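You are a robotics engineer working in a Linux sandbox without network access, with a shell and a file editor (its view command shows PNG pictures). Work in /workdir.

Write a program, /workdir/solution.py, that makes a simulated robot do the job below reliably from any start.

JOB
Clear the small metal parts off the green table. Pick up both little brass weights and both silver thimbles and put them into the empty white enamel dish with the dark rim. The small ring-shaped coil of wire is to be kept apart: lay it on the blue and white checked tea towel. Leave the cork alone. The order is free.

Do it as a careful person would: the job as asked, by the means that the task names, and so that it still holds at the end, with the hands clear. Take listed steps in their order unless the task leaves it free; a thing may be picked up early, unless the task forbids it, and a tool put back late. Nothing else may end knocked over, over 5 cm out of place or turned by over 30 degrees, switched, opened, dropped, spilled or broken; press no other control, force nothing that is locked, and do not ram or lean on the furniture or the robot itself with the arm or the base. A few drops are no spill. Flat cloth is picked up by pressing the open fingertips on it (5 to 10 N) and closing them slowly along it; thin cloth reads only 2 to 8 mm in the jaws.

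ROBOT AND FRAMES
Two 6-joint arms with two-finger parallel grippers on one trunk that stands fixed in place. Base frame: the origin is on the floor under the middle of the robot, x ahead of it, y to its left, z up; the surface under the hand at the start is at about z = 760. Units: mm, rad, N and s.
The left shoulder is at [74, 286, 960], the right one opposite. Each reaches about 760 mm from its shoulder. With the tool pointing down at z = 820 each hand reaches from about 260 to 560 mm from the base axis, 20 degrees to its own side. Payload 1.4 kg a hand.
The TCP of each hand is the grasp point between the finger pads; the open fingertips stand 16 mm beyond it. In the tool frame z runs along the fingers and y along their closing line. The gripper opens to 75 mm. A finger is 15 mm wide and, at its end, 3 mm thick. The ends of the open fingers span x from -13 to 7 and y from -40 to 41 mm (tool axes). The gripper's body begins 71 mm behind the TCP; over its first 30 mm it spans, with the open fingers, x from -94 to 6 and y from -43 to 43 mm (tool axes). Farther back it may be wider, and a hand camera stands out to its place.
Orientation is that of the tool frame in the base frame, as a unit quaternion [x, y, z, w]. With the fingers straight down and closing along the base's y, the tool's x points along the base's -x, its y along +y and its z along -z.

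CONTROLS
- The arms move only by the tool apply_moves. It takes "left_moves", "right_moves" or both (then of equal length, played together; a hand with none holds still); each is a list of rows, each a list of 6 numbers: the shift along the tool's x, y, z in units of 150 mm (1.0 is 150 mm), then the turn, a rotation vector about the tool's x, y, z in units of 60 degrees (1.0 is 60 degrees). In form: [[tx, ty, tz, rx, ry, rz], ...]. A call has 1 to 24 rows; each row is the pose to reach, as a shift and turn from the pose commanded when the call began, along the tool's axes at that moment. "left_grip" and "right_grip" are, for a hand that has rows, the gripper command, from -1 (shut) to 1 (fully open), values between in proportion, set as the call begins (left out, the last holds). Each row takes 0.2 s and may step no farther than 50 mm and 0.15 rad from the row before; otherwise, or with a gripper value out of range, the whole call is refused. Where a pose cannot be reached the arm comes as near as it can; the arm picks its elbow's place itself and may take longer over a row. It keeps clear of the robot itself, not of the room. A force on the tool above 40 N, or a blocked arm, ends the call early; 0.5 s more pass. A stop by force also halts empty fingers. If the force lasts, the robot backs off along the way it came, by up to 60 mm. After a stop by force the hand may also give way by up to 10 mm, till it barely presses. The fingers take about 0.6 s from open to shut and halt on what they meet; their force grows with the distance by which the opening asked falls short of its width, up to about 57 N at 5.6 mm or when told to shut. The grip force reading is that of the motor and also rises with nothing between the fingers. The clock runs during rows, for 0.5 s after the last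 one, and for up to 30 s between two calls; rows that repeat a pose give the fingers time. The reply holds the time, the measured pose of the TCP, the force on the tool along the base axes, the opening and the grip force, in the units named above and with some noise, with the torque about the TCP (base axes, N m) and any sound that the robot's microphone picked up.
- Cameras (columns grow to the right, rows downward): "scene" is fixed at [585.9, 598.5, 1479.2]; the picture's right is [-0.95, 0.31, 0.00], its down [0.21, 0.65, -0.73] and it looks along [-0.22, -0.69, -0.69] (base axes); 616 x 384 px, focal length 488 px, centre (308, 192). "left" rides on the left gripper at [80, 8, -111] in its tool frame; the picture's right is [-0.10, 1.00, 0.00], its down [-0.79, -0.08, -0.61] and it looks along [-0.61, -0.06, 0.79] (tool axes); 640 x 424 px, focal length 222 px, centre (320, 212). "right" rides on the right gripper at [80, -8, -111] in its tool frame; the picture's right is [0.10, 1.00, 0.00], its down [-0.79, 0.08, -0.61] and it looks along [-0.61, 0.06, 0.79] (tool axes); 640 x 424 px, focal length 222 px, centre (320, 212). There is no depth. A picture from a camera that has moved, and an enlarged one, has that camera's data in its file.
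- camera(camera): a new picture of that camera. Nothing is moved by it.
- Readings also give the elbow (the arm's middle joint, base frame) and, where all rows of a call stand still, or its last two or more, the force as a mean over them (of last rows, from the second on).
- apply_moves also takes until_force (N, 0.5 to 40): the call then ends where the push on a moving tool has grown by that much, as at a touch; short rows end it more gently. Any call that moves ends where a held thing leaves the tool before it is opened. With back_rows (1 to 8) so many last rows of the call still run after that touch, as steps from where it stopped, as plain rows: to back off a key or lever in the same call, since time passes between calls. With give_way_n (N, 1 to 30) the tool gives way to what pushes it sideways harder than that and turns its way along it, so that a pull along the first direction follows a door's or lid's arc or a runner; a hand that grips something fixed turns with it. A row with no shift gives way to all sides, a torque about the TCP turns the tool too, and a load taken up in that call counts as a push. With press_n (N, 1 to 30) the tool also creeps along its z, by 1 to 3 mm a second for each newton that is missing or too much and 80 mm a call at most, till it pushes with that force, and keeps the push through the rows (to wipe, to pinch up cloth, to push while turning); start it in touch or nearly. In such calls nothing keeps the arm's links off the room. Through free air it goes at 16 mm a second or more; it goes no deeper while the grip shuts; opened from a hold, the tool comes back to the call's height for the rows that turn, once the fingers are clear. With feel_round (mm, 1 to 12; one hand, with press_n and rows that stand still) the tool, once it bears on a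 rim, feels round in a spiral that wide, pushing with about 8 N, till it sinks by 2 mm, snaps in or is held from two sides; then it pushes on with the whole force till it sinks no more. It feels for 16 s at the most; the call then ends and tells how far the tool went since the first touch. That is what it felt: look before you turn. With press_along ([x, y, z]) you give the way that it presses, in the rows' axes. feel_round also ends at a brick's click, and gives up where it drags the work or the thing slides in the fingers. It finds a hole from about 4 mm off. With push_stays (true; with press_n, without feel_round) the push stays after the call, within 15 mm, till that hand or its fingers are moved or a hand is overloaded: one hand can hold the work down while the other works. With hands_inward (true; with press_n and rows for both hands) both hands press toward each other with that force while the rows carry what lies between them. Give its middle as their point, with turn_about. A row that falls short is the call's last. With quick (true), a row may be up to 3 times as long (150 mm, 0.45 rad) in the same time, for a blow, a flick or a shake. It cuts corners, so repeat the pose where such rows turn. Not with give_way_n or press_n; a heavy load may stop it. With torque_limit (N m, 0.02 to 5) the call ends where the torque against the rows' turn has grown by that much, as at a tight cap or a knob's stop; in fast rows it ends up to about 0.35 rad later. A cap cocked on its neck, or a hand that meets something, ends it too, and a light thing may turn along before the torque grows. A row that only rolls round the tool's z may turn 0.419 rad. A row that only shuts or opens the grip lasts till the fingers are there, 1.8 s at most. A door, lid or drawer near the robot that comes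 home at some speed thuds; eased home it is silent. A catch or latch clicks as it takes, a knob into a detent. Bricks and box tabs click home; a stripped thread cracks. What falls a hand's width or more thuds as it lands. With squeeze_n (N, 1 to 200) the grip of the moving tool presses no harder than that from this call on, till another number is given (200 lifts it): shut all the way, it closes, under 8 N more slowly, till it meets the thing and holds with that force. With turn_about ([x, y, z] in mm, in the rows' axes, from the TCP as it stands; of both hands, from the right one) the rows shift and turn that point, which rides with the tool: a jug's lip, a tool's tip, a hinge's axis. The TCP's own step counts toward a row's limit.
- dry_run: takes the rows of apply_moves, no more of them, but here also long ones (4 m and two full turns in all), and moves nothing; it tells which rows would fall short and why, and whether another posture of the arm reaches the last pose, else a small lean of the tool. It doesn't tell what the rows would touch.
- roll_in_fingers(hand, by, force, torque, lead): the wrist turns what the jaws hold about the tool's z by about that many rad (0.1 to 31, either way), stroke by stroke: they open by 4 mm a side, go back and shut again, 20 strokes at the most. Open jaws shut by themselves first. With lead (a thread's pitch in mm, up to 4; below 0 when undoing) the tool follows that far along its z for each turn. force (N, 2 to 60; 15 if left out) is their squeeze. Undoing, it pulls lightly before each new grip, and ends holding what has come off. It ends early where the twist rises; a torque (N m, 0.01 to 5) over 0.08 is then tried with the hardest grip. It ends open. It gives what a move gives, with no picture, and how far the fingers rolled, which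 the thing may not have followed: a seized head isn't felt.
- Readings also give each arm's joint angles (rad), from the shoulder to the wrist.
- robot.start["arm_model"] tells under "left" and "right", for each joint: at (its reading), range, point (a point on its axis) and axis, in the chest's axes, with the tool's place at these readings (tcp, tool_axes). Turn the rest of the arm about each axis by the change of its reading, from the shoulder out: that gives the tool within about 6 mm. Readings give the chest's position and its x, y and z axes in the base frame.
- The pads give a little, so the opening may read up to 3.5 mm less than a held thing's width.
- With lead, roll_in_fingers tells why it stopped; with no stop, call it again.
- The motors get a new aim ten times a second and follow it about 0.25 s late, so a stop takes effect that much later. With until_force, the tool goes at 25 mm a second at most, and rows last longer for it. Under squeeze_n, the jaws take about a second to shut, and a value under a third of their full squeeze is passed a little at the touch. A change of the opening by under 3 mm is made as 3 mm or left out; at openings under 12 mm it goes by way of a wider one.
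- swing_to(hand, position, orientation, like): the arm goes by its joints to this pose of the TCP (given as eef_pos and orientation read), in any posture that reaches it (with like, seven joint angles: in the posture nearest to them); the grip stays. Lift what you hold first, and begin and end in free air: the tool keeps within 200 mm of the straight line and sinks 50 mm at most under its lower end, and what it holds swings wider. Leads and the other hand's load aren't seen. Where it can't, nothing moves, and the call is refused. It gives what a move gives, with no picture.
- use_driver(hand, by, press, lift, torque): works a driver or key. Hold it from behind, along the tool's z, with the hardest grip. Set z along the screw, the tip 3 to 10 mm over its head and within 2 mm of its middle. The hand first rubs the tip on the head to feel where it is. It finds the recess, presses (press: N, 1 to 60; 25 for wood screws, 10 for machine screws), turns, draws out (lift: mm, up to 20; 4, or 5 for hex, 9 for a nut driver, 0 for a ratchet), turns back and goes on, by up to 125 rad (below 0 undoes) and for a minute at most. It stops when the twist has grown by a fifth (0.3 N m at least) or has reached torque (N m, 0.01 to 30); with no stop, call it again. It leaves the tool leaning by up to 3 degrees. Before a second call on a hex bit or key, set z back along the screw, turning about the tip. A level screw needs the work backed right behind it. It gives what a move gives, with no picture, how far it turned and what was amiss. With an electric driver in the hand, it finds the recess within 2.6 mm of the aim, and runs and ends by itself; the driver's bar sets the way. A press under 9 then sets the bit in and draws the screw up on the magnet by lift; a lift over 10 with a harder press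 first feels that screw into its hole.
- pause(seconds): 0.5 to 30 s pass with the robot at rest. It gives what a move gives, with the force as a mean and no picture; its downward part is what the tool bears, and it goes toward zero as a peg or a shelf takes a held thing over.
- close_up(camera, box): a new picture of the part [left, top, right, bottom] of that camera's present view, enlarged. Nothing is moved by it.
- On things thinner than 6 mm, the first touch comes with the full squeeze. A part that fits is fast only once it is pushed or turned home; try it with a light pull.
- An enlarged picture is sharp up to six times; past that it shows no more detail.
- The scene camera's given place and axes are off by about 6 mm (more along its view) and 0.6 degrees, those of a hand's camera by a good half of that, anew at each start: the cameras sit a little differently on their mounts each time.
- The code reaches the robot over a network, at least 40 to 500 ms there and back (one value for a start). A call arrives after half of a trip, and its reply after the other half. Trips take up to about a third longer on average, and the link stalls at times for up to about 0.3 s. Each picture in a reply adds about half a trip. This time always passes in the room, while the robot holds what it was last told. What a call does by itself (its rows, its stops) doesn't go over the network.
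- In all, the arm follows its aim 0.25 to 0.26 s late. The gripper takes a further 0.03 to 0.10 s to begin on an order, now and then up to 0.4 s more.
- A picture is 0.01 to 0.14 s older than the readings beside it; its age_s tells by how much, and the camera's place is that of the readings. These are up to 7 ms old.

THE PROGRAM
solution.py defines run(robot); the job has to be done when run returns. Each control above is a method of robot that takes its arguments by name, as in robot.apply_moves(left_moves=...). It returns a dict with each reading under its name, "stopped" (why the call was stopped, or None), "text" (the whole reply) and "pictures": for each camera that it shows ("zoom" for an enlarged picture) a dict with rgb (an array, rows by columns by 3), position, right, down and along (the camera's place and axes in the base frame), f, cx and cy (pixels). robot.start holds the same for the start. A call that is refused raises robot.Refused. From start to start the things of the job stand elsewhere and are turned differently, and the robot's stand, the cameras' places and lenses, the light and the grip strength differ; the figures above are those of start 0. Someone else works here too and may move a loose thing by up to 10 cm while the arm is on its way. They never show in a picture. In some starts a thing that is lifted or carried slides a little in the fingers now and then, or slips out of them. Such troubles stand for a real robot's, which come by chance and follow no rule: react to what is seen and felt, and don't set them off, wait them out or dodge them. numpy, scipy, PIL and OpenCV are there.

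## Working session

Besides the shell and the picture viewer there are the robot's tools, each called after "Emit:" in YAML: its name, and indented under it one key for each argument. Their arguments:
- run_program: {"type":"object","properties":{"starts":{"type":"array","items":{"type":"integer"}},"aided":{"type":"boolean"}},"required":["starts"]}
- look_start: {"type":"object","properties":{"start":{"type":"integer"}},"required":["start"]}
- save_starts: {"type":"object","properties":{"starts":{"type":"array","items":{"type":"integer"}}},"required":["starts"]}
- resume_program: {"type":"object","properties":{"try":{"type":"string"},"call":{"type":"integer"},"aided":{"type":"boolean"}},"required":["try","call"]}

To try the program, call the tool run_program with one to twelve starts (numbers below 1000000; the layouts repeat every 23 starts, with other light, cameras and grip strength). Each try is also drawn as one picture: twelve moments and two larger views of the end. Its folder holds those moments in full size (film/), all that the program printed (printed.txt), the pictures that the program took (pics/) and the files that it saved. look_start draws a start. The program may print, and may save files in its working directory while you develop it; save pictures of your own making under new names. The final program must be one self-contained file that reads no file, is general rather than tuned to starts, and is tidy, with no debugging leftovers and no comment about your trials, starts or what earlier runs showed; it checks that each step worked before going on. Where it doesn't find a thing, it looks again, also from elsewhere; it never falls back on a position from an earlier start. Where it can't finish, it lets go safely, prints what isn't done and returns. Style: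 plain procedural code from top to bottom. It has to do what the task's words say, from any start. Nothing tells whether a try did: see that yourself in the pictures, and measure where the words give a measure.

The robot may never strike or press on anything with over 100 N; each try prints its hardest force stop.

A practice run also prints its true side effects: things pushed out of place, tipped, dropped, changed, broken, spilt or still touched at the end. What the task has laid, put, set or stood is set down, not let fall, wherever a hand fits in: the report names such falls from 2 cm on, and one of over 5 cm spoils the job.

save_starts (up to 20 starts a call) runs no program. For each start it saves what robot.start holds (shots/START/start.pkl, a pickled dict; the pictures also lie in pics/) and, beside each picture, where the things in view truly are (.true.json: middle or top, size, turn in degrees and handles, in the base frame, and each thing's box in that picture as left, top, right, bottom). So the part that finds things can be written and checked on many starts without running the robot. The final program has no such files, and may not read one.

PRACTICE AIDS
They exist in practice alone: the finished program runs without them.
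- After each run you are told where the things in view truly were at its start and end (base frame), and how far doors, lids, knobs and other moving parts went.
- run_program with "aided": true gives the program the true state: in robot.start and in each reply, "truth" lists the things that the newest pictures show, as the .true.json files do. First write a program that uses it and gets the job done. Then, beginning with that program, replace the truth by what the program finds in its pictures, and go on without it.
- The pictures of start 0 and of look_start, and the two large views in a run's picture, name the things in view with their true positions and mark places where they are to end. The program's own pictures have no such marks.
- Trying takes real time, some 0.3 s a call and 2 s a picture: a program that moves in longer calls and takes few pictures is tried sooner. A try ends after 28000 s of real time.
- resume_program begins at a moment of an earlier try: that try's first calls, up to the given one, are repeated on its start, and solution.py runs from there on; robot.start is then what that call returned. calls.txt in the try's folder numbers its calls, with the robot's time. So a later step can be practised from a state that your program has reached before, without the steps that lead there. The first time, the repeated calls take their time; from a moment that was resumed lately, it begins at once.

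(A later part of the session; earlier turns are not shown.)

Emit:
run_program:
  starts: [39,12,20,3,22,46]

```text
start 39: the program ran to its end; ended at 332 s after 261 calls; force stops 0; side effects: none; picture: runs/017_start39/film.png
truly, at the start (base frame, mm): coil of wire middle [373.0, -83.0, 765.0], turned -129.0 degrees; tea towel middle [449.0, 209.0, 761.0], its own corners [[325.0, 445.0, 761.0], [276.0, 25.0, 761.0], [567.0, -18.0, 767.0], [618.0, 399.0, 761.0]], 100% lying open; thimble middle [262.0, -139.0, 770.0], turned 176.0 degrees; nut dish middle [580.0, -163.0, 781.0], turned 54.0 degrees; thimble middle [447.0, -138.0, 770.0], turned -42.0 degrees; fifty gram weight middle [252.0, -193.0, 773.0], turned -27.0 degrees; twenty gram weight middle [248.0, -99.0, 770.0], turned 168.0 degrees; coffee cup middle [525.0, -459.0, 790.0], turned -120.0 degrees; saucer middle [530.0, -450.0, 769.0], turned -103.0 degrees; coffee pot middle [678.0, -350.0, 810.0], turned -10.0 degrees; coffee cup middle [525.0, -599.0, 790.0], turned -120.0 degrees
truly, at the end (base frame, mm): coil of wire middle [370.0, 105.0, 765.0], turned -112.0 degrees; tea towel middle [448.0, 210.0, 761.0], its own corners [[325.0, 445.0, 761.0], [272.0, 29.0, 761.0], [562.0, -19.0, 761.0], [618.0, 399.0, 761.0]], 100% lying open; thimble middle [566.0, -183.0, 774.0], turned 127.0 degrees; nut dish middle [574.0, -161.0, 781.0], turned 49.0 degrees; thimble middle [591.0, -178.0, 774.0], turned -29.0 degrees; fifty gram weight middle [555.0, -149.0, 777.0], turned -73.0 degrees; twenty gram weight middle [585.0, -139.0, 774.0], turned 97.0 degrees; coffee pot middle [678.0, -350.0, 810.0], turned -10.0 degrees; cork middle [730.0, -100.0, 777.0], turned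 -90.0 degrees; coffee pot middle [808.0, -220.0, 816.0], turned 10.0 degrees; coffee cup middle [525.0, -459.0, 790.0], turned -120.0 degrees; saucer middle [530.0, -450.0, 769.0], turned -103.0 degrees; coffee cup middle [525.0, -599.0, 790.0], turned -120.0 degrees; saucer middle [530.0, -590.0, 769.0], turned -98.0 degrees

start 12: the program ran to its end; ended at 293 s after 246 calls; force stops 0; side effects: none; picture: runs/017_start12/film.png
truly, at the start (base frame, mm): coil of wire middle [376.0, -52.0, 765.0], turned 68.0 degrees; tea towel middle [449.0, 259.0, 761.0], its own corners [[325.0, 495.0, 761.0], [276.0, 75.0, 761.0], [567.0, 32.0, 767.0], [618.0, 449.0, 761.0]], 100% lying open; thimble middle [277.0, -38.0, 770.0], turned 83.0 degrees; nut dish middle [570.0, -50.0, 781.0], turned -90.0 degrees; thimble middle [385.0, -249.0, 770.0], turned 112.0 degrees; fifty gram weight middle [235.0, -137.0, 773.0], turned -7.0 degrees; twenty gram weight middle [307.0, -142.0, 770.0], turned 169.0 degrees; coffee cup middle [525.0, -409.0, 790.0], turned -120.0 degrees; saucer middle [530.0, -400.0, 769.0], turned -103.0 degrees; coffee pot middle [678.0, -300.0, 810.0], turned -10.0 degrees
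truly, at the end (base frame, mm): coil of wire middle [368.0, 156.0, 765.0], turned 86.0 degrees; tea towel middle [450.0, 258.0, 761.0], its own corners [[325.0, 494.0, 761.0], [277.0, 75.0, 761.0], [567.0, 30.0, 761.0], [618.0, 449.0, 761.0]], 100% lying open; thimble middle [598.0, -66.0, 774.0], turned 54.0 degrees; nut dish middle [573.0, -56.0, 781.0], turned -88.0 degrees; thimble middle [579.0, -29.0, 774.0], turned 134.0 degrees; fifty gram weight middle [556.0, -44.0, 777.0], turned -58.0 degrees; twenty gram weight middle [572.0, -75.0, 774.0], turned 163.0 degrees; cork middle [730.0, -50.0, 777.0], turned -90.0 degrees; coffee pot middle [678.0, -300.0, 810.0], turned -10.0 degrees; coffee pot middle [808.0, -170.0, 816.0], turned 10.0 degrees; coffee cup middle [525.0, -409.0, 790.0], turned -120.0 degrees; saucer middle [530.0, -400.0, 769.0], turned -103.0 degrees

start 20: the program ran to its end; ended at 331 s after 256 calls; force stops 0; side effects: none; picture: runs/017_start20/film.png
truly, at the start (base frame, mm): coil of wire middle [419.0, -59.0, 765.0], turned -180.0 degrees; tea towel middle [549.0, 209.0, 761.0], its own corners [[425.0, 445.0, 761.0], [376.0, 25.0, 761.0], [667.0, -18.0, 767.0], [718.0, 399.0, 761.0]], 100% lying open; thimble middle [350.0, -155.0, 770.0], turned 63.0 degrees; nut dish middle [690.0, -127.0, 781.0], turned 3.0 degrees; thimble middle [546.0, -192.0, 770.0], turned 114.0 degrees; fifty gram weight middle [433.0, -112.0, 773.0], turned 13.0 degrees; twenty gram weight middle [370.0, -56.0, 770.0], turned -21.0 degrees
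truly, at the end (base frame, mm): coil of wire middle [478.0, 110.0, 765.0], turned -173.0 degrees; tea towel middle [549.0, 211.0, 761.0], its own corners [[425.0, 445.0, 761.0], [374.0, 35.0, 761.0], [663.0, -19.0, 761.0], [718.0, 399.0, 761.0]], 100% lying open; thimble middle [671.0, -131.0, 774.0], turned 58.0 degrees; nut dish middle [683.0, -127.0, 781.0], turned 4.0 degrees; thimble middle [697.0, -124.0, 774.0], turned 123.0 degrees; fifty gram weight middle [695.0, -145.0, 777.0], turned -87.0 degrees; twenty gram weight middle [682.0, -111.0, 774.0], turned 2.0 degrees; coffee pot middle [778.0, -350.0, 810.0], turned -10.0 degrees; cork middle [830.0, -100.0, 777.0], turned -90.0 degrees; coffee pot middle [908.0, -220.0, 816.0], turned 10.0 degrees; coffee cup middle [625.0, -459.0, 790.0], turned -120.0 degrees; saucer middle [630.0, -450.0, 769.0], turned -103.0 degrees; coffee cup middle [625.0, -599.0, 790.0], turned -120.0 degrees

start 3: the program ran to its end; ended at 323 s after 257 calls; force stops 0; side effects: none; picture: runs/017_start3/film.png
truly, at the start (base frame, mm): coil of wire middle [369.0, -116.0, 765.0], turned -119.0 degrees; tea towel middle [499.0, 159.0, 761.0], its own corners [[375.0, 395.0, 761.0], [326.0, -25.0, 761.0], [617.0, -68.0, 767.0], [668.0, 349.0, 761.0]], 100% lying open; thimble middle [420.0, -268.0, 770.0], turned 156.0 degrees; nut dish middle [634.0, -194.0, 781.0], turned 67.0 degrees; thimble middle [494.0, -275.0, 770.0], turned 42.0 degrees; fifty gram weight middle [261.0, -217.0, 773.0], turned -102.0 degrees; twenty gram weight middle [391.0, -357.0, 770.0], turned 4.0 degrees; coffee cup middle [575.0, -508.0, 790.0], turned -120.0 degrees; saucer middle [580.0, -500.0, 769.0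], turned -103.0 degrees
truly, at the end (base frame, mm): coil of wire middle [435.0, 122.0, 765.0], turned -105.0 degrees; tea towel middle [499.0, 160.0, 761.0], its own corners [[375.0, 395.0, 761.0], [324.0, -21.0, 761.0], [616.0, -70.0, 761.0], [668.0, 349.0, 761.0]], 100% lying open; thimble middle [654.0, -174.0, 774.0], turned 162.0 degrees; nut dish middle [635.0, -200.0, 781.0], turned 68.0 degrees; thimble middle [659.0, -210.0, 774.0], turned 49.0 degrees; fifty gram weight middle [626.0, -183.0, 777.0], turned -147.0 degrees; twenty gram weight middle [627.0, -219.0, 774.0], turned 40.0 degrees; coffee pot middle [728.0, -400.0, 810.0], turned -10.0 degrees; cork middle [780.0, -150.0, 777.0], turned -90.0 degrees; coffee pot middle [858.0, -270.0, 816.0], turned 10.0 degrees; coffee cup middle [575.0, -508.0, 790.0], turned -120.0 degrees; saucer middle [580.0, -500.0, 769.0], turned -103.0 degrees

start 22: the program ran to its end; ended at 289 s after 244 calls; force stops 0; side effects: none; picture: runs/017_start22/film.png
truly, at the start (base frame, mm): coil of wire middle [501.0, -86.0, 765.0], turned 9.0 degrees; tea towel middle [499.0, 209.0, 761.0], its own corners [[375.0, 445.0, 761.0], [326.0, 25.0, 761.0], [617.0, -18.0, 767.0], [668.0, 399.0, 761.0]], 100% lying open; thimble middle [359.0, -183.0, 770.0], turned 172.0 degrees; nut dish middle [642.0, -112.0, 781.0], turned 76.0 degrees; thimble middle [439.0, -253.0, 770.0], turned -11.0 degrees; fifty gram weight middle [347.0, -70.0, 773.0], turned -138.0 degrees; twenty gram weight middle [405.0, -141.0, 770.0], turned -85.0 degrees
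truly, at the end (base frame, mm): coil of wire middle [430.0, 170.0, 765.0], turned 31.0 degrees; tea towel middle [499.0, 211.0, 761.0], its own corners [[375.0, 445.0, 761.0], [324.0, 33.0, 761.0], [615.0, -20.0, 761.0], [668.0, 399.0, 761.0]], 100% lying open; thimble middle [639.0, -135.0, 774.0], turned 143.0 degrees; nut dish middle [637.0, -114.0, 781.0], turned 75.0 degrees; thimble middle [668.0, -126.0, 774.0], turned -2.0 degrees; fifty gram weight middle [654.0, -113.0, 777.0], turned 176.0 degrees; twenty gram weight middle [659.0, -85.0, 774.0], turned -89.0 degrees; coffee pot middle [728.0, -350.0, 810.0], turned -10.0 degrees; cork middle [780.0, -100.0, 777.0], turned -90.0 degrees; coffee pot middle [858.0, -220.0, 816.0], turned 10.0 degrees; coffee cup middle [575.0, -459.0, 790.0], turned -120.0 degrees; saucer middle [580.0, -450.0, 769.0], turned -103.0 degrees

start 46: the program ran to its end; ended at 350 s after 236 calls; force stops 0; side effects: none; picture: runs/017_start46/film.png
truly, at the start (base frame, mm): coil of wire middle [429.0, -62.0, 765.0], turned 122.0 degrees; tea towel middle [499.0, 209.0, 761.0], its own corners [[375.0, 445.0, 761.0], [326.0, 25.0, 761.0], [617.0, -18.0, 767.0], [668.0, 399.0, 761.0]], 100% lying open; thimble middle [409.0, -267.0, 770.0], turned -179.0 degrees; nut dish middle [610.0, -140.0, 781.0], turned 93.0 degrees; thimble middle [588.0, -246.0, 770.0], turned -88.0 degrees; fifty gram weight middle [382.0, -162.0, 773.0], turned -3.0 degrees; twenty gram weight middle [394.0, -214.0, 770.0], turned -139.0 degrees; coffee cup middle [575.0, -459.0, 790.0], turned -120.0 degrees; saucer middle [580.0, -450.0, 769.0], turned -103.0 degrees; coffee pot middle [728.0, -350.0, 810.0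], turned -10.0 degrees
truly, at the end (base frame, mm): coil of wire middle [423.0, 103.0, 765.0], turned 135.0 degrees; tea towel middle [499.0, 210.0, 761.0], its own corners [[375.0, 445.0, 761.0], [323.0, 31.0, 761.0], [613.0, -19.0, 761.0], [668.0, 399.0, 761.0]], 100% lying open; thimble middle [605.0, -164.0, 774.0], turned -169.0 degrees; nut dish middle [609.0, -143.0, 781.0], turned 94.0 degrees; thimble middle [641.0, -152.0, 774.0], turned -138.0 degrees; fifty gram weight middle [626.0, -118.0, 777.0], turned 9.0 degrees; twenty gram weight middle [593.0, -128.0, 774.0], turned -136.0 degrees; coffee pot middle [728.0, -350.0, 810.0], turned -10.0 degrees; cork middle [780.0, -100.0, 777.0], turned -90.0 degrees; coffee pot middle [858.0, -220.0, 816.0], turned 10.0 degrees; coffee cup middle [575.0, -459.0, 790.0], turned -120.0 degrees; saucer middle [580.0, -450.0, 769.0], turned -103.0 degrees
```

```bash
cd /workdir && wc -l main.py devtail.py && sed -n 1,330p main.py
```

```text
  911 main.py
   60 devtail.py
  971 total
"""Put two brass weights and two thimbles into the enamel dish, and lay the wire coil on the tea towel.

The right hand does the work and the left arm is parked aside. The arm's readings are only roughly
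true, so every pick and every set-down is aimed by the hand's own camera from close by, and heights
are found by touch. Lengths are in mm and angles in degrees.
"""
import cv2
import numpy as np
from scipy.optimize import least_squares
from scipy.spatial.transform import Rotation

TABLE_Z = 760.0
UP = np.array([0.0, 0.0, 1.0])
ROUND = np.array([(np.cos(a), np.sin(a)) for a in np.linspace(0, 2 * np.pi, 20, endpoint=False)])

# Round things as pieces, each with the (radius, height) of its lower and its upper end.
SHAPES = {
    "thimble": [((9.0, 0.0), (7.0, 19.5))],
    "small weight": [((7.2, 0.0), (7.2, 12.5)), ((2.8, 16.5), (2.8, 19.0))],
    "large weight": [((10.0, 0.0), (10.0, 17.0)), ((3.7, 22.5), (3.7, 25.5))],
    "cork": [((10.5, 0.0), (12.0, 34.0))],
    "coil": [((26.0, 4.0), (26.0, 6.0)), ((21.5, 5.0), (21.5, 7.0))],
}
DISH_PARTS = ("thimble", "small weight", "large weight")
PARTS_WANTED = 4
ROUNDS = 6
RIM_RADIUS, RIM_HEIGHT, DISH_FLOOR = 71.0, 41.0, 4.0
# Places in the dish, best first, as (away from the shoulder, to the left) from its middle.
SLOTS = [(12, -19), (12, 19), (-16, -19), (-16, 19), (-2, 0), (30, 0), (-2, -36), (-2, 36), (-28, 0)]

# The right arm: its upright shoulder axis, and the outward tilt of the tool that a distance from it takes.
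SHOULDER = np.array([60.0, -300.0])
REACH, REACH_TILT = (400, 500, 550, 600, 650, 720), (-10, 13, 24, 34, 44, 63)
WRIST_LENGTH = 240
# The hand in tool axes: finger cross sections as (z, x of the sloping edge, thickness), and the camera's lower side.
FINGER = [(16, -7, 3), (1, -18, 4), (-14, -33, 6), (-29, -52, 11), (-44, -94, 18), (-66, -94, 29)]
FINGER_FRONT = 7
CAMERA_BOX = [(x, y, z) for x, z in ((63, -124), (97, -98), (111, -116)) for y in (-21, 0, 21)]
FULL_OPENING = 75.0
SQUEEZE = 20
CARRY_HEIGHT = 58

# Poses as (position, yaw, tilt): parking places for the left hand, and lookouts for the right one.
PARKING = [((200, 480, 1000), 52, 0), ((280, 420, 1000), 23, 0)]
LOOKOUTS = [((495, -180, 970), 12, 18), ((300, -50, 990), 15, 4), ((290, -270, 1000), 0, 0)]
MORE_LOOKOUTS = [((450, -400, 960), -10, 8), ((580, -290, 950), 0, 33), ((520, -60, 950), 25, 33),
                 ((370, 60, 960), 45, 24), ((250, -90, 940), -25, 0), ((260, -440, 960), -20, 0)]


# ---------------------------------------------------------------- geometry

def tool_turn(yaw, tilt):
    """Fingers down, leaning by tilt toward the heading yaw, and closing along a level line."""
    return Rotation.from_euler("ZY", (yaw, 180 - tilt), degrees=True)


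def bearing(place):
    return np.degrees(np.arctan2(place[1] - SHOULDER[1], place[0] - SHOULDER[0]))


def heading(place):
    return Rotation.from_euler("z", bearing(place), degrees=True)


def distance(a, b):
    return np.hypot(a[0] - b[0], a[1] - b[1])


def grasp_position(foot, turn):
    """The TCP that has a thing standing at foot between the pads, and the fingertips on its ground."""
    position = foot - turn.apply((0, 0, 8))
    position[2] = foot[2] - turn.apply((FINGER_FRONT, 0, FINGER[0][0]))[2]
    return position


def raised(position, turn, z):
    """The position lifted to z. High up it is also drawn back along the fingers, to keep the elbow bent."""
    fingers = turn.apply(UP)
    return np.r_[position[:2] + max(0, z - max(position[2], TABLE_Z + 75)) * fingers[:2] / fingers[2], z]


def finger_sections(opening, side):
    return np.array([[(x, side * (opening / 2 + y), z) for x in (edge, FINGER_FRONT) for y in (0, thickness)]
                     for z, edge, thickness in FINGER], float)


def camera_axes(pic):
    return np.array([pic["right"], pic["down"], pic["along"]], float)


def project(pic, points):
    seen = (np.asarray(points, float) - pic["position"]) @ camera_axes(pic).T
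    return seen[..., :2] / np.maximum(seen[..., 2:], 1.0) * pic["f"] + (pic["cx"], pic["cy"])


def rays_through(pic, pixels):
    pixels = np.atleast_2d(pixels)
    rays = np.c_[(pixels - (pic["cx"], pic["cy"])) / pic["f"], np.ones(len(pixels))] @ camera_axes(pic)
    return rays / np.linalg.norm(rays, axis=1, keepdims=True)


# ---------------------------------------------------------------- pictures

def blur(image, sigma):
    return cv2.GaussianBlur(image.astype(np.float32), (0, 0), sigma)


def widen(image, radius):
    size = 2 * int(radius) + 1
    return cv2.dilate(image, cv2.getStructuringElement(cv2.MORPH_ELLIPSE, (size, size)))


def hand_mask(pic):
    """The pixels that the gripper, and what it holds, hide."""
    position, turn, opening, holding = pic["hand"]
    pieces = [[(x, y, z) for x in (-94, FINGER_FRONT) for y in (-70, 70) for z in (-56, -125)]]
    if holding:
        pieces.append([(*(opening / 2 + 5) * spoke, z) for spoke in ROUND for z in (-5, 26)])
    for side in (-1, 1):
        sections = finger_sections(opening, side)
        pieces += [np.vstack(pair) for pair in zip(sections, sections[1:])]
    mask = np.zeros(pic["rgb"].shape[:2], np.uint8)
    for piece in pieces:
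        cv2.fillConvexPoly(mask, cv2.convexHull(project(pic, position + turn.apply(piece)).astype(np.int32)), 1)
    return widen(mask, pic["f"] / 100)


def camera_shift(pic):
    """How far the camera sits from its given place, in tool axes, judged by the open fingertips; or None."""
    position, turn, opening, _ = pic["hand"]
    light = np.log(pic["rgb"][..., 1].astype(np.float32) + 10)
    light = np.minimum(light, np.median(light))
    weight, moment = np.zeros((3, 3)), np.zeros(3)
    for side in (-1, 1):
        corners = position + turn.apply(finger_sections(opening, side)[:3].reshape(-1, 3))
        tip, tip_in_stamp = corners[2:4].mean(0), np.array([45, 20])
        outline = project(pic, corners) - project(pic, tip) + tip_in_stamp - 0.5
        stamp = cv2.fillConvexPoly(np.ones((90, 90), np.float32), cv2.convexHull(np.rint(outline).astype(np.int32)), 0)
        left, top = np.maximum(project(pic, tip) - tip_in_stamp - 50, 0).astype(int)
        scores = cv2.matchTemplate(light[top:top + 190, left:left + 190], stamp, cv2.TM_CCOEFF_NORMED)
        _, score, _, best = cv2.minMaxLoc(scores)
        if score < 0.8:
            return None
        ray = rays_through(pic, tip_in_stamp + (left, top) + best)[0]
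        across = np.eye(3) - np.outer(ray, ray)
        weight += across
        moment += across @ tip
    shift = turn.inv().apply(np.linalg.solve(weight, moment) - pic["position"])
    return shift if np.linalg.norm(shift) < 20 else None


def top_view(pic, centre, half, level, scale):
    """The picture redrawn on a level square of the room: rows along x, columns along y, scale cells a mm."""
    corner = np.asarray(centre[:2], float) - half
    steps = np.arange(int(2 * half * scale) + 1) / scale
    x, y = np.meshgrid(corner[0] + steps, corner[1] + steps, indexing="ij")
    where = project(pic, np.dstack([x, y, np.full_like(x, level)])).astype(np.float32) - 0.5
    pixels_per_cell = pic["f"] / np.linalg.norm(np.r_[centre[:2], level] - pic["position"]) / scale
    rgb = blur(pic["rgb"], max(0.5, 0.4 * pixels_per_cell))
    return {"rgb": cv2.remap(rgb, where, None, cv2.INTER_LINEAR, borderMode=cv2.BORDER_REPLICATE),
            "seen": cv2.remap(1 - hand_mask(pic), where, None, cv2.INTER_NEAREST) > 0,
            "corner": corner, "scale": scale, "level": level, "eye": pic["position"]}


def to_view(view, points):
    rays = np.asarray(points, float) - view["eye"]
    flat = view["eye"][:2] + rays[..., :2] * (view["level"] - view["eye"][2]) / rays[..., 2:]
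    return (flat - view["corner"]) * view["scale"]


def from_view(view, cell, z):
    flat = view["corner"] + np.asarray(cell, float) / view["scale"]
    share = (z - view["eye"][2]) / (view["level"] - view["eye"][2])
    return np.r_[view["eye"][:2] + (flat - view["eye"][:2]) * share, z]


def steepness(view, values):
    """The change of the values per mm."""
    return np.linalg.norm(np.gradient(blur(values, 0.8 * view["scale"])), axis=0) * view["scale"]


def local_excess(view, values):
    """How far the values stand out from their median over the surrounding 50 mm."""
    coded = np.clip(values * 150 + 100, 0, 255).astype(np.uint8)
    neutral = np.indices(coded.shape).sum(0) % 2 * 255
    ground = cv2.medianBlur(np.where(view["seen"], coded, neutral).astype(np.uint8), int(25 * view["scale"]) * 2 + 1)
    return np.where(view["seen"], (coded - ground.astype(np.float32)) / 150, 0).astype(np.float32)


def edge_field(view, channels):
    """For each cell the direction of its edge as a doubled angle, near unit length where the edge is clear."""
    scale = view["scale"]
    light = blur(np.log(view["rgb"][..., channels] + 20), 0.4 * scale)
    down, across = np.gradient(scale * light, axis=(0, 1))
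    dd, aa, da = (blur((a * b).sum(2), 0.6 * scale) for a, b in ((down, down), (across, across), (down, across)))
    grain = 6 * np.percentile((dd + aa)[view["seen"]], 35) + 1e-4 if view["seen"].any() else 1
    return (np.dstack([dd - aa, 2 * da]) * (view["seen"] / (dd + aa + grain))[..., None]).astype(np.float32)


def part_view(pic, centre, half):
    """A top view with the cues that tell metal parts from their ground."""
    view = top_view(pic, centre, half, TABLE_Z + 10, float(np.clip(170 / half, 1.2, 2)))
    red, green, blue = np.log(blur(view["rgb"], 0.5 * view["scale"]) + 8).transpose(2, 0, 1)
    view["warm"] = local_excess(view, red - green)
    view["brass"] = np.clip((local_excess(view, green - blue) - 0.1) / 0.2, 0, 1)
    view["foreign"] = np.clip((view["warm"] - 0.05) / 0.1, 0, 1)
    view["plain"] = view["seen"] & (red - green < 0.15) & (steepness(view, green) < 0.04)
    view["edges"] = edge_field(view, [0, 1, 2])
    view["blue edges"] = edge_field(view, [2, 2, 2])  # the towel's checks hardly show in these
    return view


# ---------------------------------------------------------------- finding things

def outlines(view, kind, foot, axis):
    """The closed lines that a thing shows in the view: each piece's silhouette, and the body's visible end."""
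    (low, _), (high, length) = SHAPES[kind][0]
    middle = foot + UP * (length / 2 if axis[2] else (low + high) / 2)
    spokes = ROUND @ np.linalg.svd([axis])[2][1:]
    ends = [[to_view(view, middle + (height - length / 2) * axis + radius * spokes) for radius, height in piece]
            for piece in SHAPES[kind]]
    silhouettes = [cv2.convexHull(np.vstack(pair).astype(np.float32))[:, 0] for pair in ends]
    return silhouettes + [ends[0][int(axis @ (view["eye"] - middle) > 0)]]


def match_outline(view, kind, foot, axis, reach):
    """Slide a thing's outline over the view, up to reach from foot, and return its best place and score."""
    scale, lines = view["scale"], outlines(view, kind, foot, axis)
    low = np.floor(np.vstack(lines).min(0) - 6 * scale).astype(int)
    size = np.ceil(np.vstack(lines).max(0) + 6 * scale).astype(int) - low
    stamp, body, halo = np.zeros((*size, 2), np.float32), np.zeros(size, np.float32), np.zeros(size, np.float32)
    polygons = [np.rint(line[:, ::-1] - low[::-1]).astype(np.int32) for line in lines]
    cv2.polylines(halo, polygons, True, 1, int(12 * scale))
    cv2.polylines(halo, polygons, True, 0, int(4 * scale))
    for line, corners in zip(lines, polygons):
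        cv2.fillConvexPoly(body, corners, 1)
        angles = 2 * np.arctan2(*(np.roll(line, 1, axis=0) - line).T[::-1])
        for a, b, angle in zip(corners.tolist(), np.roll(corners, 1, axis=0).tolist(), angles.tolist()):
            cv2.line(stamp, a, b, (-np.cos(angle), -np.sin(angle)))
    pad = int(reach * scale)
    cut = np.float32([[1, 0, pad - low[1]], [0, 1, pad - low[0]]])

    def share(cue, template):
        patch = cv2.warpAffine(view[cue], cut, (size[::-1] + 2 * pad).tolist(), flags=cv2.INTER_NEAREST)
        return cv2.matchTemplate(patch, template, cv2.TM_CCORR) / np.atleast_3d(template).any(2).sum()

    scores = share("blue edges" if kind == "coil" else "edges", stamp)
    if kind != "coil":
        brass = share("brass", body)
        scores += -0.3 * brass if kind == "thimble" else 0.4 * (brass - 0.5)
        scores -= 0.6 * share("foreign", halo * (1 - body))
    best = np.array(np.unravel_index(scores.argmax(), scores.shape))
    found = from_view(view, to_view(view, foot + 10 * UP) + best - pad, foot[2] + 10) - 10 * UP
    return {"kind": kind, "foot": found, "axis": axis, "score": float(scores.max())}


def identify(view, foot, reach, kinds):
    """The best match among these kinds, standing, upside down or lying."""
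    fits = [match_outline(view, kind, foot, UP, reach) for kind in kinds]
    if all(fit["score"] < (0.7 if fit["kind"] == "thimble" else 0.87) for fit in fits):
        fits += [match_outline(view, kind, foot, np.r_[spoke, 0], reach) for kind in kinds for spoke in ROUND]
        fits.append(match_outline(view, "thimble", foot, -UP, reach))
    return max(fits, key=lambda fit: fit["score"] + 0.04 * max(fit["axis"][2], 0))


def on_circle(view, image, cell, radius):
    cells = np.clip(np.rint(cell + radius * view["scale"] * ROUND), 0, len(image) - 1).astype(int)
    return image[cells[:, 0], cells[:, 1]]


def find_things(pic, centre, half):
    """The coil, and the weights, thimbles and corks that show as warm spots on the plain table; best first."""
    view = part_view(pic, centre, half)
    coil = match_outline(view, "coil", np.r_[centre[:2], TABLE_Z], UP, half)
    things = [coil] if coil["score"] > 0.6 else []
    warm = blur(view["warm"].clip(-0.05, 0.3), 2.5 * view["scale"])
    spots = np.argwhere((warm > 0.05) & (warm >= widen(warm, 10 * view["scale"])) & view["seen"])
    tried = []
    for cell in spots:
        foot = from_view(view, cell, TABLE_Z + 15) - 15 * UP
        if (distance(foot, SHOULDER) > REACH[-1] + 40 or any(distance(foot, other) < 6 for other in tried)
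                or any(thing["kind"] == "coil" and distance(foot, thing["foot"]) < 32 for thing in things)
                or warm[tuple(cell)] < np.percentile(on_circle(view, warm, cell, 17), 65) + 0.05
                or on_circle(view, view["plain"], cell, 24).sum() < 0.5 * max(10, on_circle(view, view["seen"], cell, 24).sum())):
            continue
        tried.append(foot)
        things.append(identify(view, foot, 10, DISH_PARTS + ("cork",)))
    return distinct([thing for thing in things if thing["score"] > 0.45], 13)


def distinct(things, apart):
    """The things by falling score, without those that repeat a better one."""
    kept = []
    for thing in sorted(things, key=lambda thing: -thing["score"]):
        if all(distance(thing["foot"], other["foot"]) > apart for other in kept):
            kept.append(thing)
    return kept


def dish_view(pic, dish):
    """A view of the dish that keeps only the edges inside its rim."""
    view = part_view(pic, dish, 80)
    rim = to_view(view, dish + RIM_HEIGHT * UP + (RIM_RADIUS - 4) * np.c_[ROUND, np.zeros(len(ROUND))])
    inside = cv2.fillConvexPoly(np.zeros_like(view["warm"]), np.rint(rim[:, ::-1]).astype(np.int32), 1)
    view["edges"] *= inside[..., None]
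    view["foreign"] *= 0
    return view


def find_in_dish(pic, dish):
    """The parts that lie on the dish's floor."""
    view, parts = dish_view(pic, dish), []
    for _ in range(PARTS_WANTED + 2):
        rough = identify(view, dish + DISH_FLOOR * UP, 50, DISH_PARTS)
        part = identify(view, rough["foot"], 4, DISH_PARTS)
        if part["score"] < 0.4:
            break
        parts.append(part)
        for line in outlines(view, part["kind"], part["foot"], part["axis"]):
            corners = np.rint(line[:, ::-1]).astype(np.int32)
            for cue in ("edges", "brass"):
                cv2.fillConvexPoly(view[cue], corners, 0)
                cv2.polylines(view[cue], [corners], True, 0, int(4 * view["scale"]))
    return distinct(parts, 13)


def fit_rim(pic, pixels):
    """Fit a nearly level circle of the dish's size and height to the pixels; return its centre, slopes and score."""
    eye, rays, rim_z = pic["position"], rays_through(pic, pixels), TABLE_Z + RIM_HEIGHT
    spans = np.linalg.norm(rays[:, None] - rays, axis=2)
```

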